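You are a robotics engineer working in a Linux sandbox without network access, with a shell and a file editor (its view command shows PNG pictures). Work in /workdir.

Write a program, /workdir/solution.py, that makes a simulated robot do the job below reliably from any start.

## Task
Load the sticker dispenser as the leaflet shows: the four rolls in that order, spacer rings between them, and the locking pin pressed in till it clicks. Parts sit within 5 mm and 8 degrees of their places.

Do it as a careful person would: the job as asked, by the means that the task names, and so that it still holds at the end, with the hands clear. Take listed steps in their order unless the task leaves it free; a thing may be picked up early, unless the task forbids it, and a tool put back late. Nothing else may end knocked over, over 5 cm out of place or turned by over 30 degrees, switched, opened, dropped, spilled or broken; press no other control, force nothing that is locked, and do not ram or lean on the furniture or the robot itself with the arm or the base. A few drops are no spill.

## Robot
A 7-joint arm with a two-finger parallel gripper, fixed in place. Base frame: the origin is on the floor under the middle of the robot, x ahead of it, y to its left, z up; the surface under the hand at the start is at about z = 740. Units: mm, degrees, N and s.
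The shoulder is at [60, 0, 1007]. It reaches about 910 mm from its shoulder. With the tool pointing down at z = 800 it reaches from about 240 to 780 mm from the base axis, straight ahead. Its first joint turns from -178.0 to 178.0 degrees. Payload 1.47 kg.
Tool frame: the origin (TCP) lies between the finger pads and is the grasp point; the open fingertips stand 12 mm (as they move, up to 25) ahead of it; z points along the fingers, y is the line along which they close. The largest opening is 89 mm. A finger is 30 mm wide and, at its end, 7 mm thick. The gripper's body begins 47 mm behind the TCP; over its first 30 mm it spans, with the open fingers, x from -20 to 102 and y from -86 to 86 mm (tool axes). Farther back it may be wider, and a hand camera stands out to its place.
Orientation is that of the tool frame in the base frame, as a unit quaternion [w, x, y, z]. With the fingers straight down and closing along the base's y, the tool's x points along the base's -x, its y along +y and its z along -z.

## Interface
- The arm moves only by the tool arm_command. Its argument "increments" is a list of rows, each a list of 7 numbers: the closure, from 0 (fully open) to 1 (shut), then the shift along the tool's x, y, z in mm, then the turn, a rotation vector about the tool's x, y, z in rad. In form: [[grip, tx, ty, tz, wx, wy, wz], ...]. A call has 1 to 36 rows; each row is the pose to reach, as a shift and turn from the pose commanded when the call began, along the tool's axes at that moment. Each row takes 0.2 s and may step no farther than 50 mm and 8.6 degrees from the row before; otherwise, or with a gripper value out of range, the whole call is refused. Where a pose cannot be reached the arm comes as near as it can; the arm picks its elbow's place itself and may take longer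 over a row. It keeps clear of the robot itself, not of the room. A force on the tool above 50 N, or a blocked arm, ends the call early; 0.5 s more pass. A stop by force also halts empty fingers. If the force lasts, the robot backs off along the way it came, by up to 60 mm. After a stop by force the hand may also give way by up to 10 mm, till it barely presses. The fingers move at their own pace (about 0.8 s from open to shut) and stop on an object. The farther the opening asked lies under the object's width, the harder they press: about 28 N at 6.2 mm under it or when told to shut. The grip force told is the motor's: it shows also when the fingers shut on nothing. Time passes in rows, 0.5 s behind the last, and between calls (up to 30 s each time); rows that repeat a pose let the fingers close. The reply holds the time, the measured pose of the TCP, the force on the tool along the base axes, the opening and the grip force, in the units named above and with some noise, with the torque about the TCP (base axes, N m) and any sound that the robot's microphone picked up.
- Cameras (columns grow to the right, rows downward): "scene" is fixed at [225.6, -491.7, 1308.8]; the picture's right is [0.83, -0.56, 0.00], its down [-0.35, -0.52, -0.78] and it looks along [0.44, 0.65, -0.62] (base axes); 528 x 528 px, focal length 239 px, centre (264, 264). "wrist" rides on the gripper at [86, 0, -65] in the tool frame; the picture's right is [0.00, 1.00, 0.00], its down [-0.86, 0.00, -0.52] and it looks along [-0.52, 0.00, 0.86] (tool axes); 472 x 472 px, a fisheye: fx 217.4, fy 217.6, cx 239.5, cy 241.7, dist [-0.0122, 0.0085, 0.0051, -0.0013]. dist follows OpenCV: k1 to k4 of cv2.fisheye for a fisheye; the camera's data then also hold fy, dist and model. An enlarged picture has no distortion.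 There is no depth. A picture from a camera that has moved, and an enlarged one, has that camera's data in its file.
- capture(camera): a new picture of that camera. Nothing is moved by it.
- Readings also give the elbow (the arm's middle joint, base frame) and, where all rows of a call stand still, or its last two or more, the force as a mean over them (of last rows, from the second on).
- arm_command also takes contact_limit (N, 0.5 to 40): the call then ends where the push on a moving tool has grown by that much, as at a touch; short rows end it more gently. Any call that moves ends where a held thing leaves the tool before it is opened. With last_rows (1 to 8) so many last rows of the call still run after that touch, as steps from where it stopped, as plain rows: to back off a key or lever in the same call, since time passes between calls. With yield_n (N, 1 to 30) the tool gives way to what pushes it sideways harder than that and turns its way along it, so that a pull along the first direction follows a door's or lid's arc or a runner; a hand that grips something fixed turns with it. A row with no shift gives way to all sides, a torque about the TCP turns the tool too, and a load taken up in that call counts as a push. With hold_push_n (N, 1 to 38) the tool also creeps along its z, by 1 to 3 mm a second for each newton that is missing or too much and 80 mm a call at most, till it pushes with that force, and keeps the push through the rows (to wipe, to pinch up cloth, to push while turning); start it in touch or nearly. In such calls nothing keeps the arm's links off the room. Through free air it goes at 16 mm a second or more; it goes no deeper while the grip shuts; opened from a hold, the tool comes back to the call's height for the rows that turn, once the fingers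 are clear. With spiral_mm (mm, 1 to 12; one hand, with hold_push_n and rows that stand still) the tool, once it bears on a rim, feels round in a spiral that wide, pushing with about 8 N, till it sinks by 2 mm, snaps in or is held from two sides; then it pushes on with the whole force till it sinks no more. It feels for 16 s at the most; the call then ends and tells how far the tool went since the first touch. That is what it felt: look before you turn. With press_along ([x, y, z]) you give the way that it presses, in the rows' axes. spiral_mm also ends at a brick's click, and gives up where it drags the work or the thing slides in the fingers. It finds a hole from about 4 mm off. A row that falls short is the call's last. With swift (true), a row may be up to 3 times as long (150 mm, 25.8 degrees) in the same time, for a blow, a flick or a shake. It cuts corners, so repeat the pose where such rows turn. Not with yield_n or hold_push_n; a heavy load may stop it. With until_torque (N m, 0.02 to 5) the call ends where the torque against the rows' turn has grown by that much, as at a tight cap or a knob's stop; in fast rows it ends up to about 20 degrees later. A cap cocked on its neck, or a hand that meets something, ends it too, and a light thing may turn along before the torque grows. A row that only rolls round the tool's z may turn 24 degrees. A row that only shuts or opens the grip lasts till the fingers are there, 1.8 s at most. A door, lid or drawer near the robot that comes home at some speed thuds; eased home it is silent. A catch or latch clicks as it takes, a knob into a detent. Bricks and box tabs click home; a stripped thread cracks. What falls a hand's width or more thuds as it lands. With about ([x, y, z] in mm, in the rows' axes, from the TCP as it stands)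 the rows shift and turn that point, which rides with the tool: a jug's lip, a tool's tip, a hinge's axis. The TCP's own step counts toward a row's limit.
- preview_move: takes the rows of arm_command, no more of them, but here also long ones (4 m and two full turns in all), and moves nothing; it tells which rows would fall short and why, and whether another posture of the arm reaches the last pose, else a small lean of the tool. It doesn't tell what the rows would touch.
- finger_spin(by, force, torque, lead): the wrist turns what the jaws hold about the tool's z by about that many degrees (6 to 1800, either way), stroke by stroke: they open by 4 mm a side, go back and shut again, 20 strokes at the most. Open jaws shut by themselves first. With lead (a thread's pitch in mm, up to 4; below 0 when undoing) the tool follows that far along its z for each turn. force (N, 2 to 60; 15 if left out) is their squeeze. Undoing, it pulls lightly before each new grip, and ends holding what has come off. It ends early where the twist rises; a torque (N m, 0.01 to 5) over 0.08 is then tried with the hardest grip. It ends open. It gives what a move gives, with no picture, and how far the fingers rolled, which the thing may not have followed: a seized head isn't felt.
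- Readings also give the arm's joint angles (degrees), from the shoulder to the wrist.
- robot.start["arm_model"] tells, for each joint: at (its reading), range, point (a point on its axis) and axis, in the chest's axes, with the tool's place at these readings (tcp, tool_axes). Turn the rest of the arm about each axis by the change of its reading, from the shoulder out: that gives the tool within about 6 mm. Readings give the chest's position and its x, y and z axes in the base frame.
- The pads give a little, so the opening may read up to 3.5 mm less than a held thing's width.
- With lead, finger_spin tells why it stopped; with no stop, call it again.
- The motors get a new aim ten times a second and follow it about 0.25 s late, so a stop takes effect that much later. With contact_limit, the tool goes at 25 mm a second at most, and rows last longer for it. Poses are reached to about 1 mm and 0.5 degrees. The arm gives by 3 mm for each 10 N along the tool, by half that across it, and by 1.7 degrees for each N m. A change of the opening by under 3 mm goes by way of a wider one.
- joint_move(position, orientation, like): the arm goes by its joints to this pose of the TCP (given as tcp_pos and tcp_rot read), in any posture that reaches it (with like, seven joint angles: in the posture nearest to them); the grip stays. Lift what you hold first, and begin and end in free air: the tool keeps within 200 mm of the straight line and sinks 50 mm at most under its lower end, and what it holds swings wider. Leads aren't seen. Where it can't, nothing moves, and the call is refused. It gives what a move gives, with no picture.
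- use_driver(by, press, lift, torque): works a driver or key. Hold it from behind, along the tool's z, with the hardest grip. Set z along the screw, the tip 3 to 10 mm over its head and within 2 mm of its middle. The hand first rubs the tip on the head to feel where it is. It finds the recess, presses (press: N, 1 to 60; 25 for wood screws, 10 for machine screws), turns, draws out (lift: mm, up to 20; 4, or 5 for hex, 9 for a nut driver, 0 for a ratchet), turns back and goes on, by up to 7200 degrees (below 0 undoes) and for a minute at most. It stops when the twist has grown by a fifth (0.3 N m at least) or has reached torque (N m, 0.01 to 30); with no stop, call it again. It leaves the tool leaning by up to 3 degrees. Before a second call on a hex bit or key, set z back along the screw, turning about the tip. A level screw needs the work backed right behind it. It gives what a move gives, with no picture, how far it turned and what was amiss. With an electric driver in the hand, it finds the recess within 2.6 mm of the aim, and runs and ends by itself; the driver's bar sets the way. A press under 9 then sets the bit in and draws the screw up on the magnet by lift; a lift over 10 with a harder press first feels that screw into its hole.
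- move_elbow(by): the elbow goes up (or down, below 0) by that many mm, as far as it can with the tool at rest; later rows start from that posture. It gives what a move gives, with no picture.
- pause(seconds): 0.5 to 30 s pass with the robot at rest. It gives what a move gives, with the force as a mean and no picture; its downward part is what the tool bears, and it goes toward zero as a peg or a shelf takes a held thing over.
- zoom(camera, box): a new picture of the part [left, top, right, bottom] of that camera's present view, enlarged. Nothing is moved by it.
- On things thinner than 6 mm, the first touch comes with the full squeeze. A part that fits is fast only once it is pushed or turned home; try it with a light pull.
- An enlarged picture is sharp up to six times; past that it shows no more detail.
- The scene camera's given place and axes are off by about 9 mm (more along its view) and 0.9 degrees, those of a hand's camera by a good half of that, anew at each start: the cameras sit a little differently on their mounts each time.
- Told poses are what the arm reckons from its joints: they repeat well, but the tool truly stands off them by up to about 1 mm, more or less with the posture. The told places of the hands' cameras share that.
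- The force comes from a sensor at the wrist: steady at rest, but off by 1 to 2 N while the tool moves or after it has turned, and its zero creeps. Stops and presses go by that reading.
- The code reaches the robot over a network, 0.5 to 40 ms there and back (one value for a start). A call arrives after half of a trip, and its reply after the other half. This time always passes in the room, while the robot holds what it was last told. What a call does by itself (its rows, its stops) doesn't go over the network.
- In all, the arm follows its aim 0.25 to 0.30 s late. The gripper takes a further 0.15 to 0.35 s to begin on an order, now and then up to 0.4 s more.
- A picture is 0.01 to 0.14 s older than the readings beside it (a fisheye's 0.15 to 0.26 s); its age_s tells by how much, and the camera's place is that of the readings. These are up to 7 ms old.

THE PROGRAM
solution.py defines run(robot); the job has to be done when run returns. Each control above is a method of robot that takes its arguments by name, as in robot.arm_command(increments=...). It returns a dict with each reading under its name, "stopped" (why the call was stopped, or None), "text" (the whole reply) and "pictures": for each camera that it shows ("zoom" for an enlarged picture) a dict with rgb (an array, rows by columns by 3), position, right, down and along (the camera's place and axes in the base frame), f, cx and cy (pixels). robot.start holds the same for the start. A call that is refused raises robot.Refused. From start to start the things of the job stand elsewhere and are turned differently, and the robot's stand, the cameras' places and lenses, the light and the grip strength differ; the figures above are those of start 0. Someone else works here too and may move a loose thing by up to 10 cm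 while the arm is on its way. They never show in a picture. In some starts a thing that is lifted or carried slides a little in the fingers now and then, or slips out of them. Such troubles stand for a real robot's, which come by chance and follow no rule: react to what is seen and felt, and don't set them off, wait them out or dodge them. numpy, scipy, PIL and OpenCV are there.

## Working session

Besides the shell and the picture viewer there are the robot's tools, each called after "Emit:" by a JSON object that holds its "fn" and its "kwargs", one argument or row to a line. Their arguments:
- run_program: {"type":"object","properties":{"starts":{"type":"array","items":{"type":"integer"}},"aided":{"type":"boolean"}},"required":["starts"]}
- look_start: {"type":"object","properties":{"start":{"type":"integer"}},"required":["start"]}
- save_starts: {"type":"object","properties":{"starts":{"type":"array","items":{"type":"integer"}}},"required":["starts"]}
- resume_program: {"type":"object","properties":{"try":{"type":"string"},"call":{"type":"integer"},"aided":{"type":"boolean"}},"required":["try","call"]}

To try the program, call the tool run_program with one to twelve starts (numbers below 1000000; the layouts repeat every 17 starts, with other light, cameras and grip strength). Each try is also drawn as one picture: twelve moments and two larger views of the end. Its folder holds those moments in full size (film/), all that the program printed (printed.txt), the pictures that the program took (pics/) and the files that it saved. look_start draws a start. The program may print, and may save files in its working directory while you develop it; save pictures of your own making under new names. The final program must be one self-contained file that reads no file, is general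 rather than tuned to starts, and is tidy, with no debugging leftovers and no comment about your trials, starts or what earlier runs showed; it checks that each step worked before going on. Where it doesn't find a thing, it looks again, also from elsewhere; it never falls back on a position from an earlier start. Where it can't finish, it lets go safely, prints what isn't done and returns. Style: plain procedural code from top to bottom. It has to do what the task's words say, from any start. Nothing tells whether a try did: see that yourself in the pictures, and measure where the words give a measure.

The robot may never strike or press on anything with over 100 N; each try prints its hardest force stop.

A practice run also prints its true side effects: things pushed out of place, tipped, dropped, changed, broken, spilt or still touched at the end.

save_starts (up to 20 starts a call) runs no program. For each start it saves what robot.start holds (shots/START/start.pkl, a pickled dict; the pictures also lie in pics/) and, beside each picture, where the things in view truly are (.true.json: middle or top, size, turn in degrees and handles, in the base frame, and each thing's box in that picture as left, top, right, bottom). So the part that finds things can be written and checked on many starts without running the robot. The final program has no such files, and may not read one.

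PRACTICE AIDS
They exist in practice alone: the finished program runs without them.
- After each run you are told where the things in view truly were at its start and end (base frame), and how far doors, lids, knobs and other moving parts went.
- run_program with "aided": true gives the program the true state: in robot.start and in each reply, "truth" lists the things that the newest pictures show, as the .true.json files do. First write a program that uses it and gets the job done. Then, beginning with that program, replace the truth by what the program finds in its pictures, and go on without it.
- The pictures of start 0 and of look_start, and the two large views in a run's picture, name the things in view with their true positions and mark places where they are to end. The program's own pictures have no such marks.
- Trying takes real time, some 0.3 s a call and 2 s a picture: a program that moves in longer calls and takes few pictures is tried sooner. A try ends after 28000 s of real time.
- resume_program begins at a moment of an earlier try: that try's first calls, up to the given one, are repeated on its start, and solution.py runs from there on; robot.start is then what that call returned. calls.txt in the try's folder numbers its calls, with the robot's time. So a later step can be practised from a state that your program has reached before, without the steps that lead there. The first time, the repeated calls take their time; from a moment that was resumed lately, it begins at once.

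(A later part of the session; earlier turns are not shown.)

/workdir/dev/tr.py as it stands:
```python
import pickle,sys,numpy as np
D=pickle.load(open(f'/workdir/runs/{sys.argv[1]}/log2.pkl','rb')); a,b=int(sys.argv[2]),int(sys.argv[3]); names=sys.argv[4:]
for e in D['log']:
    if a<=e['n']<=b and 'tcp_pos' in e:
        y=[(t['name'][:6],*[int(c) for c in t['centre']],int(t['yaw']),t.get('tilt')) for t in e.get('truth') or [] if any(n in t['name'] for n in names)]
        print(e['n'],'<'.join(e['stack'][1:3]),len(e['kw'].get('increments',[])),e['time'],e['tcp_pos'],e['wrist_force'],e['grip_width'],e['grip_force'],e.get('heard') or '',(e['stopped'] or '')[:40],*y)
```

Emit:
{"fn": "run_program", "kwargs": {
  "starts": [43,45,46,48,49,52],
  "aided": true
}}

```text
start 43: the program ran to its end; ended at 833 s after 444 calls; force stops 0; side effects: none; picture: runs/017_start43/film.png
truly, at the start (base frame, mm): sticker dispenser middle [464.0, -415.0, 794.0], turned -20.0 degrees; blue sticker roll middle [174.0, -681.0, 775.0], turned 128.0 degrees; spacer ring middle [680.0, -266.0, 777.0], turned -46.0 degrees; red sticker roll middle [268.0, -607.0, 775.0], turned 128.0 degrees; spacer ring middle [640.0, -304.0, 777.0], turned -46.0 degrees; yellow sticker roll middle [127.0, -719.0, 775.0], turned 128.0 degrees; spacer ring middle [600.0, -342.0, 777.0], turned -46.0 degrees; green sticker roll middle [221.0, -644.0, 775.0], turned 128.0 degrees; locking pin middle [71.0, -778.0, 771.0], turned -109.0 degrees; roll cradle middle [182.0, -675.0, 759.0], turned -142.0 degrees
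truly, at the end (base frame, mm): sticker dispenser middle [459.0, -374.0, 801.0], turned -3.0 degrees; blue sticker roll middle [295.0, -460.0, 767.0], turned -28.0 degrees; spacer ring middle [680.0, -266.0, 777.0], turned -19.0 degrees; red sticker roll middle [268.0, -607.0, 775.0], turned 128.0 degrees; spacer ring middle [643.0, -301.0, 777.0], turned 36.0 degrees; yellow sticker roll middle [127.0, -719.0, 775.0], turned 128.0 degrees; spacer ring middle [625.0, -336.0, 759.0], turned -167.0 degrees; green sticker roll middle [221.0, -644.0, 775.0], turned 128.0 degrees; locking pin middle [71.0, -778.0, 771.0], turned -109.0 degrees; spacer cradle middle [640.0, -304.0, 747.0], turned -136.0 degrees; leaflet middle [650.0, -654.0, 873.0], turned -122.0 degrees
Trying again: a move ended early (stopped in row 18: the held thing left the tool; the commanded pose is now the measured one)
Trying again: the part 'blue' is not lined up with the rod
Trying again: the part 'blue' is not lined up with the rod
Trying again: a move ended early (stopped in row 15: the held thing left the tool; the commanded pose is now the measured one)
Trying again: the rod cannot be seen
Trying again: the rod cannot be seen
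Trying again: the rod cannot be seen
Trying again: the rod cannot be seen
Trying again: the rod cannot be seen
Trying again: the rod cannot be seen
Trying again: the rod cannot be seen
Not done: the part 'blue' is not on the rod. Still to be put on: blue, ring 1, red, ring 2, yellow, ring 3, green, pin.

start 45: the program ran to its end; ended at 574 s after 297 calls; force stops 0; side effects: none; picture: runs/017_start45/film.png
truly, at the start (base frame, mm): sticker dispenser middle [532.0, 9.0, 794.0], turned 34.0 degrees; blue sticker roll middle [510.0, -318.0, 775.0], turned -159.0 degrees; spacer ring middle [409.0, 283.0, 777.0], turned 36.0 degrees; red sticker roll middle [466.0, -207.0, 775.0], turned -159.0 degrees; spacer ring middle [442.0, 239.0, 777.0], turned 36.0 degrees; yellow sticker roll middle [532.0, -374.0, 775.0], turned -159.0 degrees; spacer ring middle [474.0, 195.0, 777.0], turned 36.0 degrees; green sticker roll middle [488.0, -263.0, 775.0], turned -159.0 degrees; locking pin middle [579.0, -428.0, 754.0], turned 35.0 degrees; spacer cradle middle [442.0, 239.0, 747.0], turned -54.0 degrees
truly, at the end (base frame, mm): sticker dispenser middle [532.0, 9.0, 794.0], turned 34.0 degrees; blue sticker roll middle [458.0, -41.0, 814.0], turned 124.0 degrees; spacer ring middle [504.0, -10.0, 814.0], turned 124.0 degrees; red sticker roll middle [489.0, -20.0, 814.0], turned 124.0 degrees; spacer ring middle [474.0, -30.0, 814.0], turned 124.0 degrees; yellow sticker roll middle [520.0, 1.0, 814.0], turned 124.0 degrees; spacer ring middle [535.0, 11.0, 814.0], turned -56.0 degrees; green sticker roll middle [550.0, 22.0, 814.0], turned 124.0 degrees; locking pin middle [567.0, 33.0, 831.0], turned -1.0 degrees; leaflet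 middle [829.0, -73.0, 873.0], turned -83.0 degrees; spacer cradle middle [440.0, 238.0, 747.0], turned -53.0 degrees; roll cradle middle [506.0, -309.0, 759.0], turned -69.0 degrees
Done: blue, ring 1, red, ring 2, yellow, ring 3, green and the pin are in place.

start 46: the program ran to its end; ended at 403 s after 247 calls; force stops 0; side effects: none; picture: runs/017_start46/film.png
truly, at the start (base frame, mm): sticker dispenser middle [580.0, -381.0, 794.0], turned -8.0 degrees; blue sticker roll middle [340.0, -625.0, 775.0], turned 116.0 degrees; spacer ring middle [705.0, -71.0, 777.0], turned -9.0 degrees; red sticker roll middle [448.0, -573.0, 775.0], turned 116.0 degrees; spacer ring middle [697.0, -126.0, 777.0], turned -9.0 degrees; yellow sticker roll middle [286.0, -651.0, 775.0], turned 116.0 degrees; spacer ring middle [688.0, -180.0, 777.0], turned -9.0 degrees; green sticker roll middle [394.0, -599.0, 775.0], turned 116.0 degrees; locking pin middle [224.0, -705.0, 771.0], turned 14.0 degrees
truly, at the end (base frame, mm): sticker dispenser middle [580.0, -381.0, 794.0], turned -8.0 degrees; blue sticker roll middle [492.0, -369.0, 814.0], turned -99.0 degrees; spacer ring middle [705.0, -71.0, 777.0], turned 174.0 degrees; red sticker roll middle [530.0, -374.0, 814.0], turned -97.0 degrees; spacer ring middle [511.0, -371.0, 814.0], turned -99.0 degrees; yellow sticker roll middle [316.0, -435.0, 766.0], turned 120.0 degrees; spacer ring middle [650.0, -361.0, 781.0], turned -94.0 degrees; green sticker roll middle [394.0, -600.0, 775.0], turned 116.0 degrees; locking pin middle [224.0, -705.0, 771.0], turned 14.0 degrees; roll cradle middle [349.0, -621.0, 759.0], turned -154.0 degrees
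Trying again: the part 'ring 2' has left the fingers
Trying again: the way to the rod's tip is blocked
Trying again: the way to the rod's tip is blocked
Trying again: the way to the rod's tip is blocked
Trying again: the way to the rod's tip is blocked
Trying again: the way to the rod's tip is blocked
Trying again: the way to the rod's tip is blocked
Trying again: the way to the rod's tip is blocked
Trying again: the way to the rod's tip is blocked
Trying again: the way to the rod's tip is blocked
Trying again: the way to the rod's tip is blocked
Trying again: the way to the rod's tip is blocked
Trying again: the way to the rod's tip is blocked
Not done: the part 'yellow' is not on the rod. Still to be put on: yellow, ring 3, green, pin.

start 48: the program ran to its end; ended at 857 s after 438 calls; force stops 0; side effects: none; picture: runs/017_start48/film.png
truly, at the start (base frame, mm): sticker dispenser middle [441.0, -497.0, 794.0], turned -79.0 degrees; blue sticker roll middle [152.0, -672.0, 775.0], turned 144.0 degrees; spacer ring middle [688.0, -321.0, 777.0], turned -62.0 degrees; red sticker roll middle [223.0, -576.0, 775.0], turned 144.0 degrees; spacer ring middle [640.0, -347.0, 777.0], turned -62.0 degrees; yellow sticker roll middle [117.0, -721.0, 775.0], turned 144.0 degrees; spacer ring middle [591.0, -373.0, 777.0], turned -62.0 degrees; green sticker roll middle [188.0, -624.0, 775.0], turned 144.0 degrees; locking pin middle [105.0, -768.0, 782.0], turned -108.0 degrees; roll cradle middle [158.0, -664.0, 759.0], turned -126.0 degrees
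truly, at the end (base frame, mm): sticker dispenser middle [441.0, -497.0, 794.0], turned -79.0 degrees; blue sticker roll middle [424.0, -409.0, 814.0], turned 11.0 degrees; spacer ring middle [441.0, -500.0, 814.0], turned 11.0 degrees; red sticker roll middle [431.0, -446.0, 814.0], turned 11.0 degrees; spacer ring middle [434.0, -464.0, 814.0], turned 11.0 degrees; yellow sticker roll middle [438.0, -482.0, 814.0], turned 11.0 degrees; spacer ring middle [427.0, -428.0, 814.0], turned 11.0 degrees; green sticker roll middle [444.0, -519.0, 814.0], turned 11.0 degrees; locking pin middle [127.0, -787.0, 750.0], turned -127.0 degrees; roll cradle middle [157.0, -666.0, 759.0], turned -127.0 degrees
Trying again: the fingers met something on their way to the part 'pin'
Trying again: the fingers met something on their way to the part 'pin'
Trying again: the fingers met something on their way to the part 'pin'
Trying again: the fingers met something on their way to the part 'pin'
Trying again: the fingers met something on their way to the part 'pin'
Trying again: the fingers met something on their way to the part 'pin'
Trying again: the fingers met something on their way to the part 'pin'
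Trying again: the fingers met something on their way to the part 'pin'
Trying again: there is no way to grip the part 'pin'
Trying again: the fingers met something on their way to the part 'pin'
Trying again: the fingers met something on their way to the part 'pin'
Trying again: the fingers met something on their way to the part 'pin'
Not done: the pin is not home. Still to be put on: pin.

start 49: the program ran to its end; ended at 553 s after 290 calls; force stops 0; side effects: none; picture: runs/017_start49/film.png
truly, at the start (base frame, mm): sticker dispenser middle [628.0, 51.0, 794.0], turned 18.0 degrees; blue sticker roll middle [609.0, -221.0, 775.0], turned -174.0 degrees; spacer ring middle [612.0, 413.0, 777.0], turned -34.0 degrees; red sticker roll middle [597.0, -101.0, 775.0], turned -174.0 degrees; spacer ring middle [581.0, 368.0, 777.0], turned -34.0 degrees; yellow sticker roll middle [615.0, -280.0, 775.0], turned -174.0 degrees; spacer ring middle [550.0, 322.0, 777.0], turned -34.0 degrees; green sticker roll middle [603.0, -161.0, 775.0], turned -174.0 degrees; locking pin middle [603.0, -362.0, 752.0], turned -145.0 degrees; roll cradle middle [607.0, -211.0, 759.0], turned -84.0 degrees
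truly, at the end (base frame, mm): sticker dispenser middle [628.0, 51.0, 794.0], turned 18.0 degrees; blue sticker roll middle [543.0, 23.0, 814.0], turned 108.0 degrees; spacer ring middle [631.0, 52.0, 814.0], turned 108.0 degrees; red sticker roll middle [578.0, 34.0, 814.0], turned 108.0 degrees; spacer ring middle [596.0, 40.0, 814.0], turned 108.0 degrees; yellow sticker roll middle [613.0, 46.0, 814.0], turned 108.0 degrees; spacer ring middle [561.0, 28.0, 814.0], turned 108.0 degrees; green sticker roll middle [649.0, 58.0, 814.0], turned 108.0 degrees; locking pin middle [668.0, 64.0, 831.0], turned 0.0 degrees; leaflet middle [931.0, 138.0, 873.0], turned -101.0 degrees; roll cradle middle [607.0, -211.0, 759.0], turned -84.0 degrees; spacer cradle middle [579.0, 369.0, 747.0], turned -124.0 degrees
Done: blue, ring 1, red, ring 2, yellow, ring 3, green and the pin are in place.

start 52: the program ran to its end; ended at 576 s after 297 calls; force stops 0; side effects: none; picture: runs/017_start52/film.png
truly, at the start (base frame, mm): sticker dispenser middle [502.0, -436.0, 794.0], turned -146.0 degrees; blue sticker roll middle [153.0, -535.0, 775.0], turned 144.0 degrees; spacer ring middle [522.0, -185.0, 777.0], turned -59.0 degrees; red sticker roll middle [224.0, -438.0, 775.0], turned 144.0 degrees; spacer ring middle [475.0, -213.0, 777.0], turned -59.0 degrees; yellow sticker roll middle [118.0, -583.0, 775.0], turned 144.0 degrees; spacer ring middle [427.0, -241.0, 777.0], turned -59.0 degrees; green sticker roll middle [189.0, -486.0, 775.0], turned 144.0 degrees; locking pin middle [80.0, -602.0, 758.0], turned -77.0 degrees; roll cradle middle [159.0, -526.0, 759.0], turned -126.0 degrees; spacer cradle middle [475.0, -213.0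, 747.0], turned -149.0 degrees
truly, at the end (base frame, mm): sticker dispenser middle [502.0, -436.0, 794.0], turned -145.0 degrees; blue sticker roll middle [576.0, -386.0, 814.0], turned 125.0 degrees; spacer ring middle [560.0, -396.0, 814.0], turned 124.0 degrees; red sticker roll middle [545.0, -407.0, 814.0], turned -55.0 degrees; spacer ring middle [530.0, -417.0, 814.0], turned 125.0 degrees; yellow sticker roll middle [514.0, -428.0, 814.0], turned -56.0 degrees; spacer ring middle [499.0, -438.0, 814.0], turned -56.0 degrees; green sticker roll middle [484.0, -449.0, 814.0], turned -55.0 degrees; locking pin middle [467.0, -460.0, 831.0], turned 134.0 degrees; leaflet middle [696.0, -599.0, 873.0], turned -152.0 degrees; spacer cradle middle [474.0, -213.0, 747.0], turned -149.0 degrees; roll cradle middle [159.0, -526.0, 759.0], turned -126.0 degrees
Done: blue, ring 1, red, ring 2, yellow, ring 3, green and the pin are in place.
```

```bash
cd /workdir; python3 dev/tr.py 017_start43 28 100 blue dispenser | cut -c1-250 | grep -v "set_opening<rec" | head -70; grep -v "arm_command\|zoom\|capture" runs/017_start43/mylog.txt | cut -c1-150 | sed -n 12,60p
```

```text
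29 rest<travel 10 65.1 [169.9, -597.6, 927.7] [0.7, 0.3, -0.7] 88.8 0.1   ('sticke', 464, -415, 794, -20, 0) ('blue s', 174, -681, 775, 128, 90)
31 rest<travel 20 69.8 [151.2, -707.7, 911.5] [0.2, 0.1, -0.2] 88.8 0.0   ('sticke', 464, -415, 794, -20, 0) ('blue s', 174, -681, 775, 128, 90)
33 rest<travel 4 71.6 [173.6, -672.1, 900.0] [0.4, 0.2, 0.0] 88.8 0.0   ('sticke', 464, -415, 794, -20, 0) ('blue s', 174, -681, 775, 128, 90)
34 set_opening<close_on 1 73.0 [173.6, -672.1, 900.0] [0.1, 0.3, -0.2] 70.7 0.1   ('sticke', 464, -415, 794, -20, 0) ('blue s', 174, -681, 775, 128, 90)
35 rest<move 4 74.3 [173.8, -673.0, 840.4] [0.3, 0.2, 0.0] 70.7 0.1   ('sticke', 464, -415, 794, -20, 0) ('blue s', 174, -681, 775, 128, 90)
37 rest<move 3 75.5 [174.8, -672.8, 833.8] [0.3, 0.2, 0.1] 70.7 0.0   ('sticke', 464, -415, 794, -20, 0) ('blue s', 174, -681, 775, 128, 90)
38 <genexpr><feel 11 78.2 [177.6, -677.7, 781.0] [-0.1, -0.1, -0.4] 70.7 0.2   ('sticke', 464, -415, 794, -20, 0) ('blue s', 174, -681, 775, 128, 90)
40 set_opening<close_on 1 80.2 [177.2, -677.6, 780.8] [-0.2, -0.2, 0.1] 53.3 28.2   ('sticke', 464, -415, 794, -20, 0) ('blue s', 174, -681, 775, 130, 90)
41 rest<pick_up 10 82.7 [173.4, -672.4, 900.5] [0.1, -0.3, -0.9] 53.3 28.0   ('sticke', 464, -415, 794, -20, 0) ('blue s', 170, -676, 895, 130, 90)
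42 rest<travel 18 87.0 [544.8, -444.9, 920.5] [-0.1, 0.1, 0.1] 0.0 22.4 thud stopped in row 18: the held thing left t ('sticke', 464, -415, 794, -20, 0) ('blue s', 491, -445, 780, -120, 90)
44 rest<travel 18 92.7 [139.7, -450.9, 1059.1] [0.2, 0.0, -0.7] 30.0 0.1   ('sticke', 464, -415, 794, -20, 0) ('blue s', 491, -445, 780, -120, 90)
46 rest<travel 11 95.5 [355.9, -351.1, 1059.8] [0.2, 0.1, -0.8] 30.0 0.0   ('sticke', 464, -415, 794, -20, 0) ('blue s', 491, -445, 780, -120, 90)
48 rest<travel 11 98.3 [492.7, -157.1, 1060.3] [0.4, -0.1, -0.7] 30.0 0.0   ('sticke', 464, -415, 794, -20, 0) ('blue s', 491, -445, 780, -120, 90)
50 rest<travel 11 101.0 [514.0, 80.2, 1060.4] [0.3, 0.1, -0.8] 30.0 0.1   ('sticke', 464, -415, 794, -20, 0) ('blue s', 491, -445, 780, -120, 90)
52 rest<travel 11 103.8 [412.9, 295.8, 1059.5] [0.3, -0.3, -0.5] 30.0 0.0   ('sticke', 464, -415, 794, -20, 0) ('blue s', 491, -445, 780, -120, 90)
54 rest<travel 27 129.6 [420.4, -328.7, 927.7] [-0.1, 0.2, -0.5] 30.0 0.0   ('sticke', 464, -415, 794, -20, 0) ('blue s', 491, -445, 780, -120, 90)
56 rest<travel 14 133.1 [505.3, -465.7, 927.9] [0.2, -0.4, -0.8] 30.0 0.0   ('sticke', 464, -415, 794, -20, 0) ('blue s', 491, -445, 780, -120, 90)
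58 rest<travel 6 140.5 [493.2, -417.7, 899.7] [-0.1, 0.0, -0.9] 30.0 0.1   ('sticke', 464, -415, 794, -20, 0) ('blue s', 491, -445, 780, -120, 90)
59 set_opening<close_on 1 141.9 [493.3, -417.7, 899.7] [0.3, -0.3, -0.5] 70.3 0.1   ('sticke', 464, -415, 794, -20, 0) ('blue s', 491, -445, 780, -120, 90)
60 rest<move 4 143.2 [493.4, -417.9, 846.5] [0.4, 0.0, -1.1] 70.3 0.1   ('sticke', 464, -415, 794, -20, 0) ('blue s', 491, -445, 780, -120, 90)
62 rest<move 3 144.4 [493.4, -421.7, 840.9] [0.1, 0.1, -0.7] 70.3 0.0   ('sticke', 464, -415, 794, -20, 0) ('blue s', 491, -445, 780, -120, 90)
63 <genexpr><feel 11 147.2 [490.2, -438.3, 790.2] [-0.1, -0.1, 0.0] 70.3 0.1   ('sticke', 464, -415, 794, -20, 0) ('blue s', 491, -445, 780, -120, 90)
65 <genexpr><feel 4 148.6 [496.1, -439.8, 790.8] [-0.3, 0.3, 0.0] 70.3 0.0   ('sticke', 464, -415, 794, -20, 0) ('blue s', 491, -445, 780, -120, 90)
66 set_opening<close_on 1 150.5 [494.4, -442.5, 791.8] [-1.8, -2.6, 0.9] 58.1 27.6   ('sticke', 464, -415, 794, -20, 0) ('blue s', 492, -444, 780, -120, 90)
67 rest<pick_up 10 153.0 [498.8, -422.2, 900.3] [0.0, 0.1, -0.5] 52.9 27.7   ('sticke', 459, -374, 801, -3, 4) ('blue s', 499, -427, 886, -129, 114)
68 rest<travel 17 157.1 [497.7, -184.0, 900.8] [0.3, -0.2, -0.5] 52.9 27.2   ('sticke', 459, -374, 801, -3, 4) ('blue s', 496, -188, 886, -25, 84)
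69 rest<move 6 158.9 [497.1, -184.4, 827.8] [-0.2, 0.2, -0.2] 52.9 27.1   ('sticke', 459, -374, 801, -3, 4) ('blue s', 495, -188, 813, -25, 84)
70 <genexpr><feel 20 163.7 [498.0, -185.0, 781.8] [0.2, 0.1, -0.1] 52.9 26.7  stopped in row 20: the force on the tool ('sticke', 459, -374, 801, -3, 4) ('blue s', 496, -189, 768, -25, 84)
71 <genexpr><feel 1 164.7 [498.0, -185.0, 781.8] [-0.1, 0.0, 0.5] 52.9 27.2  stopped in row 1: the force on the tool  ('sticke', 459, -374, 801, -3, 4) ('blue s', 496, -189, 768, -25, 84)
72 set_opening<let_go 1 165.8 [498.0, -185.0, 781.8] [-0.1, -0.1, 0.2] 69.9 0.0   ('sticke', 459, -374, 801, -3, 4) ('blue s', 495, -191, 767, -23, 90)
73 rest<follow 9 168.1 [506.1, -166.0, 900.3] [-0.1, -0.4, 0.0] 69.9 0.1   ('sticke', 459, -374, 801, -3, 4) ('blue s', 495, -191, 767, -23, 90)
74 rest<travel 6 169.9 [484.6, -160.9, 920.6] [-0.4, -0.4, 0.1] 69.9 0.0   ('sticke', 459, -374, 801, -3, 4) ('blue s', 495, -191, 767, -23, 90)
76 rest<travel 21 174.8 [459.3, -201.9, 919.7] [0.0, -0.1, 0.2] 69.9 0.0   ('sticke', 459, -374, 801, -3, 4) ('blue s', 495, -191, 767, -23, 90)
78 rest<travel 5 176.8 [497.8, -185.4, 899.9] [-0.2, -0.2, 0.5] 69.9 0.0   ('sticke', 459, -374, 801, -3, 4) ('blue s', 495, -191, 767, -23, 90)
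79 set_opening<close_on 1 178.1 [497.8, -185.4, 899.9] [-0.4, -0.4, 0.4] 71.0 0.0   ('sticke', 459, -374, 801, -3, 4) ('blue s', 495, -191, 767, -23, 90)
80 rest<move 5 179.7 [497.4, -184.7, 827.9] [-0.2, -0.3, 0.5] 71.0 0.0   ('sticke', 459, -374, 801, -3, 4) ('blue s', 495, -191, 767, -23, 90)
82 rest<move 3 180.8 [497.7, -184.8, 821.8] [-0.1, -0.2, 0.3] 71.0 0.1   ('sticke', 459, -374, 801, -3, 4) ('blue s', 495, -191, 767, -23, 90)
83 <genexpr><feel 11 183.6 [496.7, -185.6, 767.9] [0.0, -0.1, 0.1] 71.0 0.0   ('sticke', 459, -374, 801, -3, 4) ('blue s', 495, -191, 767, -23, 90)
85 set_opening<close_on 1 185.4 [496.7, -185.5, 767.9] [-0.1, 0.1, 0.2] 52.5 27.7   ('sticke', 459, -374, 801, -3, 4) ('blue s', 494, -191, 767, -23, 90)
86 rest<pick_up 12 188.3 [496.7, -185.6, 900.9] [0.2, -0.2, -0.6] 52.5 28.3   ('sticke', 459, -374, 801, -3, 4) ('blue s', 494, -191, 899, -23, 90)
87 rest<travel 14 191.8 [544.5, -444.5, 919.8] [-0.1, -0.4, -0.1] 52.5 28.0   ('sticke', 459, -374, 801, -3, 4) ('blue s', 539, -443, 918, -110, 92)
89 rest<travel 18 196.1 [139.3, -452.8, 1059.6] [-0.3, 0.0, -0.6] 52.5 28.0   ('sticke', 459, -374, 801, -3, 4) ('blue s', 140, -459, 1060, 6, 69)
91 rest<travel 11 198.9 [355.4, -352.3, 1060.0] [-0.2, -0.3, -0.6] 52.5 27.8   ('sticke', 459, -374, 801, -3, 4) ('blue s', 359, -357, 1061, 36, 70)
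93 rest<travel 11 201.7 [492.3, -157.3, 1059.8] [0.1, -0.2, -0.4] 52.5 27.9   ('sticke', 459, -374, 801, -3, 4) ('blue s', 498, -159, 1061, 66, 70)
95 rest<travel 11 204.5 [513.0, 80.1, 1059.9] [0.0, 0.0, -0.3] 52.5 27.6   ('sticke', 459, -374, 801, -3, 4) ('blue s', 519, 81, 1061, 96, 69)
97 rest<travel 11 207.3 [412.3, 295.8, 1060.2] [0.4, -0.2, -0.4] 52.5 27.9   ('sticke', 459, -374, 801, -3, 4) ('blue s', 417, 300, 1061, 126, 69)
98 survey<find_dispenser 0 208.3 [412.3, 295.8, 1059.9] [-0.1, -0.1, -0.4] 52.5 27.0   ('sticke', 459, -374, 801, -3, 4) ('blue s', 417, 300, 1061, 126, 69)
100 rest<travel 28 216.5 [439.5, -362.0, 954.7] [0.0, -0.1, -0.5] 52.5 27.9   ('sticke', 459, -374, 801, -3, 4) ('blue s', 444, -366, 956, 42, 67)
[28] yellow [ 127.74 -717.45  774.66] [ 0.78  0.63 -0.02]
[28] ring 1 [ 639.89 -304.46  776.04] [ 0.73  0.69 -0.03]
[28] ring 2 [ 681.07 -265.8   774.97] [0.72 0.7  0.02]
[28] ring 3 [ 601.38 -341.49  775.87] [0.72 0.69 0.03]
[28] green [ 221.   -645.23  772.28] [ 0.79  0.61 -0.01]
[32] look blue 0.79090905 0.79 [ 174.54 -681.09  774.8 ] [ 0.78  0.62 -0.  ]
[32] core 1 0.40 0.64453375
[32] core -1 0.40 0.026135279
[32] grip blue 22 [-1.  0.  0.] [4.6 0.  6. ] 17 True 14 6.00
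[36] refit blue 0.7860214 [-0.27  0.21 -0.26] 0.91
[39] refit blue 0.90827566 [ 0.15 -0.2   0.27] 0.12
[53] blue [ 489.97 -450.26  773.36] [-0.92  0.39  0.05]
[53] red [ 269.61 -606.51  773.95] [ 0.78  0.63 -0.02]
[53] yellow [ 127.86 -717.93  773.53] [ 0.79  0.62 -0.  ]
[53] ring 1 [ 639.81 -304.51  776.24] [ 0.73  0.68 -0.03]
[53] ring 2 [ 680.85 -265.52  775.64] [0.72 0.7  0.03]
[53] ring 3 [ 600.92 -341.52  776.66] [0.73 0.69 0.02]
[53] green [ 221.22 -645.81  770.82] [ 0.78  0.63 -0.02]
[53] cradle 0.66675854 [ 182.91 -669.7   743.15] -141.60
[53] tray 0.5633955 [ 639.28 -304.22  739.82] 43.74
[57] look blue 0.42 0.67 [ 489.91 -442.4   773.94] [ 0.73 -0.48  0.49]
[57] core 1 0.80 0.3450395
[57] grip blue 97 [ 0.94  0.   -0.34] [ 0.  0. 17.] 17 True 2 18.67
[61] refit blue 0.41788363 [-0.13 -1.   -0.03] 0.58
[64] refit blue 0.43089882 [ 5.54 -2.22  0.48] 1.46
[77] look blue 0.7691341 0.81 [ 495.13 -190.41  765.71] [ 0.4   0.92 -0.02]
[77] core 1 0.38 0.56268144
[77] core -1 0.41 0.026896354
[77] grip blue 21 [-1.  0.  0.] [4.6 0.  2. ] 17 True 14 1.10
[81] refit blue 0.85789764 [-0.08  0.32  0.06] 0.23
[84] refit blue 0.9511271 [-0.05 -0.49  0.91] 0.61
[88] dispenser 0.20971704 [0.37 4.27 0.  ] -0.65
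[98] move_elbow survey<find_dispenser<thread_disc<load_disc 0 [412.3, 295.8, 1059.9] F [-0.1, -0.1, -0.4] w 52.50 J [15, -22, 22, 129, 12, 50, -9]  
[101] dispenser 0.58383006 [8.24 0.86 0.  ] 0.87
[103] dispenser 0.59330374 [-7.78 -0.45  0.  ] -0.62
[104] held blue 0.8737864 [ 0.89  0.27 -0.34] [-0.    0.3  -0.03]
[104] held blue 0.98967874 [ 1.48  0.25 -0.51] [ 0.   -0.92  0.05]
[107] held blue 0.9335428 [0.19 0.17 0.12] [-0.    0.15 -0.04]
[107] held blue 0.9211663 [0.25 0.17 0.1 ] [-0.    0.2  -0.02]
[108] dispenser 0.20876785 [-3.08  0.24  0.  ] 0.23
[111] dispenser 0.6549903 [ 0.71 -0.21  0.  ] -0.07
[112] held blue 0.9807692 [-0.2  -0.12  1.45] [ 0.   -1.5  -0.01]
[112] held blue 1.0 [-0.14 -0.14  1.36] [ 0.  -1.8 -0. ]
[115] held blue 0.9390825 [ 0.02 -0.2  -0.02] [-0.   -0.21  0.08]
[115] held blue 0.9508844 [ 0.01 -0.2  -0.04] [-0.   -0.31  0.08]
[116] dispenser 0.13319947 [ 0.14 -0.34  0.  ] -0.20
[119] dispenser 0.46261844 [-3.03  0.55  0.  ] 0.18
[123] dispenser 0.6181042 [-3.86 -0.01  0.  ] 0.05
[123] on rod blue 0.21676847 0.15 [-54.78   0.02  -1.31] -89.50
```

View /workdir/runs/017_start43/film.png

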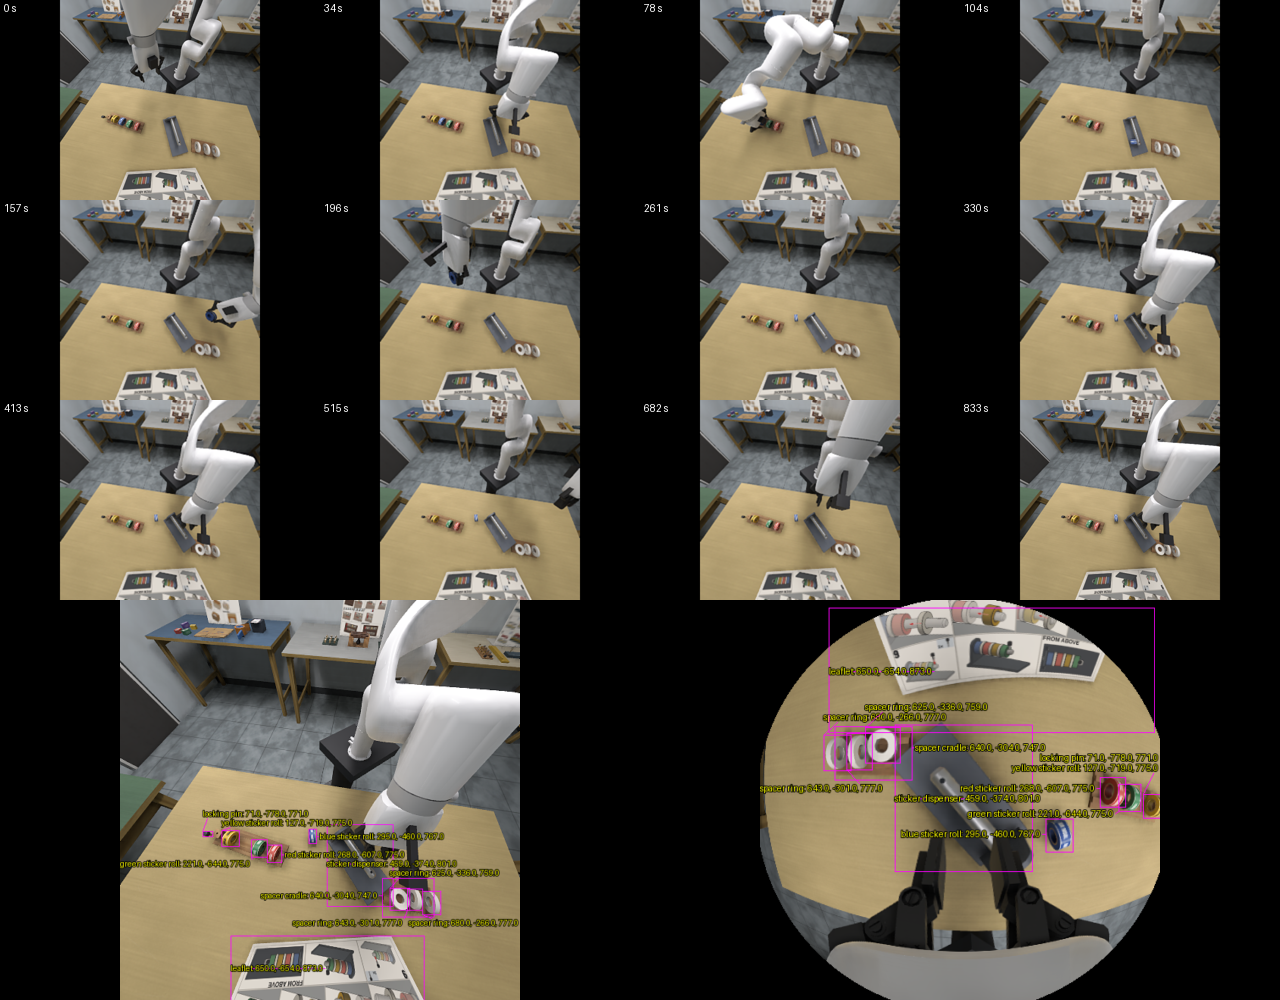

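```bash
cd /workdir && n=$(grep -n "left the tool" runs/017_start46/mylog.txt | head -1 | cut -d: -f1); sed -n "$((n-12)),$((n+16))p" runs/017_start46/mylog.txt | cut -c1-220; echo; awk '/find_pin/{f=1} f' runs/017_start48/mylog.txt | grep -v "survey\|zoom" | cut -c1-200 | sed -n 1,48p
```

```text
[240] cradle 0.60137695 [ 161.3  -662.89  744.63] -126.63
[240] tray 0.6820368 [ 641.62 -348.84  741.56] -151.70
[241] arm_command rest<travel<look_from<look_at 36 [371.6, -566.5, 942.4] F [0.8, -0.1, -0.3] w 70.40 J [-45, 35, -23, 76, 14, 67, 86]  
[242] arm_command rest<travel<look_from<look_at 13 [106.2, -690.4, 913.6] F [0.9, -0.2, 0.1] w 70.40 J [-73, 55, -30, 47, 25, 82, 108]  
[243] move_elbow look_from<look_at<look_at_pin<find_pin 0 [106.3, -690.4, 913.6] F [0.9, -0.3, 0.1] w 70.40 J [-73, 55, -30, 47, 25, 82, 108]  
[245] arm_command rest<travel<look_from<look_at 18 [152.5, -825.1, 899.3] F [0.4, -0.3, -0.4] w 70.40 J [-78, 59, -10, 53, 13, 32, -5]  
[247] arm_command rest<travel<look_from<look_at 18 [162.8, -680.9, 913.9] F [-0.1, -0.3, -0.2] w 70.40 J [-86, 52, 9, 49, -7, 80, -114]  
[248] cradle 0.24 [ 3.95 -2.07 -3.42]
[248] look pin 0.21 [ 146.73 -808.01  800.94] [-0.02  0.01 -1.  ]
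[249] arm_command rest<travel<look_from<look_at 15 [489.9, -540.5, 904.1] F [-0.2, -0.2, -0.3] w 70.40 J [-58, 53, 15, 49, -12, 79, -112]  
[251] arm_command rest<travel<look_from<look_at 18 [487.4, -614.4, 900.2] F [-0.4, -0.5, -0.6] w 70.40 J [-53, 56, -5, 47, 5, 65, -2]  
[253] arm_command rest<travel<look_from<look_at 18 [414.8, -595.8, 904.1] F [0.6, -0.4, -0.4] w 70.40 J [-49, 56, -24, 47, 20, 81, 110]  
[254] cradle 0.03 [-1.18 -0.42  0.02]
[254] look pin 0.08 [ 523.14 -488.01  743.53] [-0.33 -0.9   0.28]
[255] arm_command rest<travel<look_from<look_at 14 [104.2, -681.2, 913.5] F [1.0, -0.5, -0.2] w 70.40 J [-72, 53, -30, 52, 24, 80, 107]  
[256] move_elbow look_from<look_at<look_at_pin<find_pin 0 [104.3, -681.2, 913.5] F [1.0, -0.6, 0.1] w 70.40 J [-72, 53, -30, 52, 24, 80, 107]  
[258] arm_command rest<travel<look_from<look_at 18 [155.7, -834.4, 900.2] F [0.3, -0.1, -0.7] w 70.40 J [-79, 63, -9, 46, 12, 35, -4]  
[260] arm_command rest<travel<look_from<look_at 18 [167.2, -671.0, 913.2] F [-0.4, -0.1, -0.3] w 70.40 J [-86, 48, 10, 56, -8, 76, -113]  
[261] cradle 0.31 [-0.01 -0.24 -0.44]
[261] look pin 0.61564755 [ 144.4  -799.01  749.4 ] [-0.81  0.59  0.03]
[262] arm_command rest<travel<look_from<look_at 3 [157.2, -675.8, 899.6] F [-0.2, -0.3, -0.1] w 70.40 J [-87, 49, 10, 56, -8, 75, -114]  
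[264] arm_command rest<travel<look_from<look_at 18 [147.7, -818.8, 900.1] F [0.3, -0.3, -0.6] w 70.40 J [-78, 57, -11, 58, 15, 30, -7]  
[266] arm_command rest<travel<look_from<look_at 18 [104.7, -683.3, 899.9] F [0.6, -0.4, -0.2] w 70.40 J [-70, 54, -33, 54, 27, 79, 106]  
[267] move_elbow look_from<look_at<look_at_pin<find_pin 0 [104.6, -683.7, 900.5] F [0.8, -0.5, -0.4] w 70.40 J [-76, 51, -21, 54, 17, 77, 110]  
[268] cradle 0.17 [ 0.4  -0.01 -1.  ]
[268] look pin 0.55763644 [ 144.66 -802.08  748.41] [-0.76  0.62  0.22]
[268] grip pin 99 [-0.94  0.   -0.34] [40.41  0.   29.71] 17 True 0 14.67
[269] arm_command rest<travel<close_on<pick_up 24 [114.1, -757.3, 899.2] F [-0.4, -0.1, -0.3] w 70.40 J [-86, 56, 2, 47, -6, 62, -47]  
[270] arm_command set_opening<close_on<pick_up<load_pin 1 [114.1, -757.3, 899.3] F [-0.3, -0.1, -0.3] w 23.20 J [-86, 56, 2, 47, -6, 62, -47]  
[271] arm_command rest<move<close_on<pick_up 5 [114.7, -756.5, 830.0] F [-0.2, -0.3, -0.3] w 23.20 J [-86, 59, 2, 54, -6, 53, -47]  
[272] refit pin 0.77642184 [1.22 1.76 0.03] 0.73
[273] arm_command rest<move<close_on<pick_up 3 [115.1, -756.5, 824.7] F [0.1, -0.3, -0.1] w 23.20 J [-87, 59, 2, 54, -6, 52, -48]  
[274] arm_command <genexpr><feel<close_on<pick_up 11 [114.2, -764.6, 801.4] F [-0.1, -0.4, 0.5] w 23.20 J [-86, 64, 2, 50, -5, 52, -48]  stopped in row 8: the force on the tool changed by as much as w
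[275] arm_command <genexpr><feel<close_on<pick_up 6 [114.0, -764.0, 801.5] F [0.2, 0.7, 1.6] w 23.20 J [-86, 64, 2, 50, -5, 52, -48]  stopped in row 3: the force on the tool changed by as much as was 
[276] arm_command recover<load_pin 3 [114.5, -755.1, 829.4] F [0.1, 0.0, -0.2] w 23.20 J [-86, 59, 2, 55, -5, 52, -48]  
[277] arm_command recover<load_pin 5 [115.1, -755.6, 899.4] F [-0.1, 0.1, -0.1] w 23.20 J [-86, 56, 2, 49, -5, 61, -49]  
[278] arm_command rest<travel<look_from<look_at 12 [157.0, -678.8, 899.8] F [0.1, 0.1, 0.1] w 23.20 J [-89, 51, 14, 54, -11, 76, -112]  
[280] arm_command rest<travel<look_from<look_at 18 [148.6, -821.8, 900.3] F [1.0, 0.2, 0.2] w 23.20 J [-80, 58, -7, 56, 10, 31, -5]  
[282] arm_command rest<travel<look_from<look_at 18 [105.2, -686.6, 899.6] F [1.0, -0.4, 0.7] w 23.20 J [-73, 54, -28, 52, 22, 79, 108]  
[283] cradle 0.13 [0.3  0.35 0.03]
[283] look pin 0.7158205 [ 144.86 -799.64  748.77] [-0.8   0.59  0.04]
[283] grip pin 80 [-0.94  0.   -0.34] [33.83  0.   33.31] 17 True 0 18.45
[284] arm_command rest<travel<close_on<pick_up 24 [98.9, -759.0, 900.1] F [0.3, -0.3, 0.1] w 23.20 J [-92, 57, 3, 46, 11, 63, -58]  
[285] arm_command set_opening<close_on<pick_up<load_pin 1 [98.9, -759.0, 900.0] F [0.1, -0.4, 0.2] w 27.20 J [-92, 57, 3, 46, 11, 63, -58]  
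[286] arm_command rest<move<close_on<pick_up 5 [99.6, -759.0, 827.1] F [0.3, -0.3, 0.2] w 27.20 J [-92, 60, 4, 53, 11, 53, -60]  
[287] refit pin 0.73653936 [ 1.97 -2.3  -0.11] 0.15
[288] arm_command rest<move<close_on<pick_up 3 [102.3, -762.3, 820.5] F [0.2, 0.0, 0.1] w 27.20 J [-91, 62, 3, 51, 11, 54, -60]  
[289] arm_command <genexpr><feel<close_on<pick_up 11 [106.2, -767.6, 805.4] F [0.2, -0.7, 0.8] w 27.60 J [-91, 65, 3, 47, 11, 54, -60]  stopped in row 6: the force on the tool changed by as much as wased: invalid option -- '1'
Usage: sed [OPTION]... {script-only-if-no-other-script} [input-file]...

  -n, --quiet, --silent
                 suppress automatic printing of pattern space
      --debug
                 annotate program execution
  -e script, --expression=script
                 add the script to the commands to be executed
  -f script-file, --file=script-file
                 add the contents of script-file to the commands to be executed
  --follow-symlinks
                 follow symlinks when processing in place
  -i[SUFFIX], --in-place[=SUFFIX]
                 edit files in place (makes backup if SUFFIX supplied)
  -l N, --line-length=N
                 specify the desired line-wrap length for the 'l' command
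  --posix
                 disable all GNU extensions.
  -E, -r, --regexp-extended
                 use extended regular expressions in the script
                 (for portability use POSIX -E).
  -s, --separate
                 consider files as separate rather than as a single,
                 continuous long stream.
      --sandbox
                 operate in sandbox mode (disable e/r/w commands).
  -u, --unbuffered
                 load minimal amounts of data from the input files and flush
                 the output buffers more often
  -z, --null-data
                 separate lines by NUL characters
      --help     display this help and exit
      --version  output version information and exit

If no -e, --expression, -f, or --file option is given, then the first
non-option argument is taken as the sed script to interpret.  All
remaining arguments are names of input files; if no input files are
specified, then the standard input is read.

GNU sed home page: <https://www.gnu.org/software/sed/>.
General help using GNU software: <https://www.gnu.org/gethelp/>.
```

```bash
cd /workdir && grep -n "ring 2\|ease" runs/017_start46/mylog.txt | cut -c1-200 | tail -22; python3 dev/tr.py 017_start46 140 175 ring | cut -c1-280 | head -24; python3 dev/tr.py 017_start48 200 276 pin cradle | awk '{print $1,$2,$4,$5,$6,$7,substr($0,index($0,"(\x27"))}' | cut -c1-220 | awk 'NR==1||substr($0,index($0,"("))!=p{print} {p=substr($0,index($0,"("))}' | head -20
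```

```text
118:[80] arm_command ease_in<thread_disc<load_disc 7 [520.9, -372.4, 815.7] F [0.6, 0.2, 0.0] w 57.20 J [-39, 29, 4, 106, -25, 39, -9]  stopped in row 7: the force on the tool changed by as much as wa
119:[81] arm_command ease_in<thread_disc<load_disc 3 [521.0, -371.9, 815.5] F [3.0, -0.6, -0.2] w 57.20 J [-39, 29, 4, 106, -25, 39, -9]  
120:[81] ease 1.88 3.40 [-0.06 -0.41 -0.1 ] True
160:[107] arm_command ease_in<thread_disc<load_disc 36 [534.2, -373.1, 820.6] F [0.0, -0.2, -0.3] w 53.20 J [-35, 31, 1, 102, -22, 41, -10]  
161:[108] arm_command ease_in<thread_disc<load_disc 3 [532.5, -372.9, 820.6] F [0.6, 0.0, -0.3] w 53.20 J [-35, 30, 1, 103, -22, 41, -10]  stopped in row 3: the force on the tool changed by as much as
162:[109] arm_command ease_in<thread_disc<load_disc 3 [532.6, -372.6, 820.8] F [2.8, -0.8, -1.2] w 53.20 J [-35, 30, 1, 103, -22, 41, -10]  
163:[109] ease 1.62 2.67 [-0.05 -0.31 -0.6 ] True
164:[110] arm_command ease_in<thread_disc<load_disc 1 [532.6, -372.6, 820.9] F [2.8, -0.7, -0.8] w 53.20 J [-35, 30, 1, 103, -22, 41, -10]  
165:[110] ease 1.62 2.66 [-0.03 -0.22 -0.2 ] False
176:[118] look ring 2 0.97062814 0.79 [ 687.61 -180.47  776.62] [ 0.15  0.99 -0.  ]
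177:[118] grip ring 2 0 [1. 0. 0.] [-10.55   0.     2.  ] 17 True 14 0.08
182:[122] refit ring 2 0.9745077 [0.36 0.31 0.44] 0.47
186:[125] refit ring 2 0.89936 [-0.34 -0.22 -0.23] 0.81
193:[130] held ring 2 0.8863459 [-0.08  0.64  0.13] [-0.   -0.6   0.16]
194:[130] held ring 2 0.89745855 [0.07 0.64 0.01] [-0.   -0.88  0.18]
198:[133] held ring 2 0.88015664 [ 0.3  -0.16 -0.11] [-0.   -0.07  0.09]
199:[133] held ring 2 0.8885876 [ 0.49 -0.15 -0.23] [-0.   -0.25  0.07]
203:[136] arm_command ease_in<thread_disc<load_disc 35 [656.7, -394.4, 824.4] F [-1.7, -0.2, 8.3] w 38.40 J [-28, 54, -2, 62, -16, 58, -13]  stopped in row 6: the force on the tool changed by as much 
204:[137] arm_command ease_in<thread_disc<load_disc 3 [658.5, -393.5, 833.0] F [-1.2, 1.2, 16.3] w 0.00 J [-28, 54, -2, 62, -16, 59, -14]  
205:[137] ease 104.92 -1.06 [ 0.15  1.05 16.4 ] True
211:[141] on rod ring 2 0.34 0.18 [-34.94   0.7   -1.3 ] -34.00
215:[143] on rod ring 2 0.384176 0.27 [-32.64  -0.07  -1.31] -34.00
140 rest<travel 5 256.1 [615.2, -393.9, 913.2] [-0.1, -0.5, -0.4] 30.0 0.0   ('spacer', 705, -71, 777, 174, 90) ('spacer', 511, -371, 814, -100, 90) ('spacer', 649, -367, 782, -95, 90)
142 rest<travel 9 258.6 [620.4, -377.1, 913.8] [0.1, -0.3, -0.1] 30.0 0.1   ('spacer', 705, -71, 777, 174, 90) ('spacer', 511, -371, 814, -100, 90) ('spacer', 649, -367, 782, -95, 90)
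144 rest<travel 16 262.6 [292.6, -598.1, 921.0] [0.2, 0.0, -0.5] 30.0 0.0   ('spacer', 705, -71, 777, 174, 90) ('spacer', 511, -371, 814, -100, 90) ('spacer', 649, -367, 782, -95, 90)
146 rest<travel 20 267.2 [256.6, -644.5, 920.7] [0.2, -0.7, 0.0] 30.0 0.0   ('spacer', 705, -71, 777, 174, 90) ('spacer', 511, -371, 814, -100, 90) ('spacer', 649, -367, 782, -95, 90)
148 rest<travel 24 273.3 [287.0, -644.5, 900.6] [0.0, -0.2, -0.4] 30.0 0.0   ('spacer', 705, -71, 777, 174, 90) ('spacer', 511, -371, 814, -100, 90) ('spacer', 649, -367, 782, -95, 90)
149 set_opening<close_on 1 275.1 [287.0, -644.5, 900.6] [0.2, 0.1, -0.3] 71.2 0.0   ('spacer', 705, -71, 777, 174, 90) ('spacer', 511, -371, 814, -100, 90) ('spacer', 649, -367, 782, -95, 90)
150 rest<move 4 276.5 [286.4, -644.3, 840.6] [-0.2, -0.3, 0.0] 71.2 0.1   ('spacer', 705, -71, 777, 174, 90) ('spacer', 511, -371, 814, -100, 90) ('spacer', 649, -367, 782, -95, 90)
152 rest<move 3 277.6 [286.1, -645.5, 834.6] [-0.1, 0.2, -0.2] 71.2 0.1   ('spacer', 705, -71, 777, 174, 90) ('spacer', 511, -371, 814, -100, 90) ('spacer', 649, -367, 782, -95, 90)
153 <genexpr><feel 11 280.4 [289.7, -650.1, 780.6] [-0.1, -0.2, 0.2] 71.2 0.0   ('spacer', 705, -71, 777, 174, 90) ('spacer', 511, -371, 814, -100, 90) ('spacer', 649, -367, 782, -95, 90)
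155 set_opening<close_on 1 282.3 [289.7, -650.1, 780.9] [0.0, -0.1, 0.5] 53.2 28.2   ('spacer', 705, -71, 777, 174, 90) ('spacer', 511, -371, 814, -100, 90) ('spacer', 649, -367, 782, -95, 90)
156 rest<pick_up 10 284.8 [285.9, -644.6, 900.1] [0.1, -0.1, 0.0] 52.8 27.1   ('spacer', 705, -71, 777, 174, 90) ('spacer', 511, -371, 814, -100, 90) ('spacer', 649, -367, 782, -95, 90)
157 rest<travel 18 289.1 [665.5, -391.5, 920.1] [0.0, -0.1, -0.4] 52.8 27.2   ('spacer', 705, -71, 777, 174, 90) ('spacer', 511, -371, 814, -100, 90) ('spacer', 649, -367, 782, -95, 90)
160 rest<move 5 290.9 [666.0, -390.6, 872.9] [0.0, 0.1, 0.1] 52.8 27.5   ('spacer', 705, -71, 777, 174, 90) ('spacer', 511, -371, 814, -100, 90) ('spacer', 649, -367, 782, -95, 90)
161 <genexpr><feel 10 293.2 [666.7, -390.7, 844.0] [0.2, 0.0, 0.2] 52.8 27.4  stopped in row 9: the force on the tool  ('spacer', 705, -71, 777, 174, 90) ('spacer', 511, -371, 814, -100, 90) ('spacer', 650, -367, 782, -95, 91)
162 <genexpr><feel 5 294.5 [666.6, -390.8, 843.9] [0.0, -0.2, 0.8] 52.8 27.6  stopped in row 4: the force on the tool  ('spacer', 705, -71, 777, 174, 90) ('spacer', 511, -371, 814, -100, 90) ('spacer', 650, -367, 782, -95, 91)
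163 recover<load_disc 4 295.8 [665.5, -390.2, 899.6] [0.0, 0.0, -0.3] 52.8 27.9   ('spacer', 705, -71, 777, 174, 90) ('spacer', 511, -371, 814, -100, 90) ('spacer', 650, -363, 782, -95, 90)
164 rest<travel 3 297.0 [665.2, -390.6, 920.2] [-0.1, -0.1, -0.3] 52.8 27.3   ('spacer', 705, -71, 777, 174, 90) ('spacer', 511, -371, 814, -100, 90) ('spacer', 650, -363, 782, -95, 90)
167 rest<move 5 298.8 [667.0, -388.4, 878.6] [0.1, -0.3, -0.4] 52.8 27.8   ('spacer', 705, -71, 777, 174, 90) ('spacer', 511, -371, 814, -100, 90) ('spacer', 650, -363, 782, -95, 90)
168 <genexpr><feel 11 301.5 [667.8, -388.9, 842.8] [0.3, 0.2, 0.7] 52.8 27.3  stopped in row 11: the force on the tool ('spacer', 705, -71, 777, 174, 90) ('spacer', 511, -371, 814, -100, 90) ('spacer', 650, -363, 782, -94, 91)
169 <genexpr><feel 3 302.7 [667.4, -388.8, 842.8] [0.1, 0.1, 0.7] 52.8 27.1  stopped in row 3: the force on the tool  ('spacer', 705, -71, 777, 174, 90) ('spacer', 511, -371, 814, -100, 90) ('spacer', 650, -363, 782, -95, 91)
170 recover<load_disc 4 304.1 [666.4, -388.2, 899.8] [0.0, -0.3, -1.4] 52.8 27.4   ('spacer', 705, -71, 777, 174, 90) ('spacer', 511, -371, 814, -100, 90) ('spacer', 650, -361, 781, -95, 90)
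171 rest<travel 3 305.2 [666.0, -388.1, 920.0] [0.0, 0.0, -0.7] 52.8 27.1   ('spacer', 705, -71, 777, 174, 90) ('spacer', 511, -371, 814, -100, 90) ('spacer', 650, -361, 781, -95, 90)
174 rest<move 5 307.0 [666.0, -388.3, 877.8] [0.0, 0.0, -1.0] 52.8 26.9   ('spacer', 705, -71, 777, 174, 90) ('spacer', 511, -371, 814, -100, 90) ('spacer', 650, -361, 781, -95, 90)
175 <genexpr><feel 11 309.7 [666.8, -388.3, 842.8] [0.2, -0.1, 0.5] 52.8 26.8  stopped in row 11: the force on the tool ('spacer', 705, -71, 777, 174, 90) ('spacer', 511, -371, 814, -100, 90) ('spacer', 650, -361, 781, -95, 90)
200 set_opening<let_go 371.6 [441.3, -511.3, 818.0] ('lockin', 128, -785, 751, -128, 94) ('spacer', 640, -348, 747, -152, 0) ('roll c', 158, -664, 759, -126, 0)
204 rest<travel 378.6 [165.6, -528.0, 916.0] ('lockin', 128, -785, 751, -128, 94) ('roll c', 158, -664, 759, -126, 0)
215 set_opening<close_on 393.6 [190.3, -621.4, 780.0] ('lockin', 128, -785, 751, -128, 94) ('roll c', 158, -664, 759, -127, 0)
217 rest<travel 403.7 [456.0, -582.1, 919.7] ('lockin', 128, -785, 751, -128, 94) ('spacer', 640, -348, 747, -152, 0) ('roll c', 158, -664, 759, -127, 0)
230 rest<travel 428.0 [140.0, -452.6, 1059.9] ('lockin', 128, -785, 751, -128, 94) ('roll c', 158, -664, 759, -127, 0)
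232 rest<travel 430.9 [355.7, -352.1, 1060.3] ('lockin', 128, -785, 751, -128, 94) ('spacer', 640, -348, 747, -152, 0)
236 rest<travel 436.6 [513.3, 79.8, 1060.1] ('lockin', 128, -785, 751, -128, 94)
241 rest<travel 464.7 [371.6, -566.5, 942.4] ('lockin', 128, -785, 751, -128, 94) ('roll c', 158, -664, 759, -127, 0) ('spacer', 640, -348, 747, -152, 0)
242 rest<travel 467.9 [106.2, -690.4, 913.6] ('lockin', 128, -785, 751, -128, 94) ('roll c', 158, -664, 759, -127, 0)
249 rest<travel 482.0 [489.9, -540.5, 904.1] ('lockin', 128, -785, 751, -128, 94) ('spacer', 640, -348, 747, -152, 0) ('roll c', 158, -664, 759, -127, 0)
253 rest<travel 490.7 [414.8, -595.8, 904.1] ('lockin', 128, -785, 751, -128, 94) ('roll c', 158, -664, 759, -127, 0) ('spacer', 640, -348, 747, -152, 0)
255 rest<travel 495.8 [104.2, -681.2, 913.5] ('lockin', 128, -785, 751, -128, 94) ('roll c', 158, -664, 759, -127, 0)
274 <genexpr><feel 537.0 [114.2, -764.6, 801.4] ('lockin', 128, -785, 751, -128, 94) ('roll c', 158, -665, 759, -126, 0)
```

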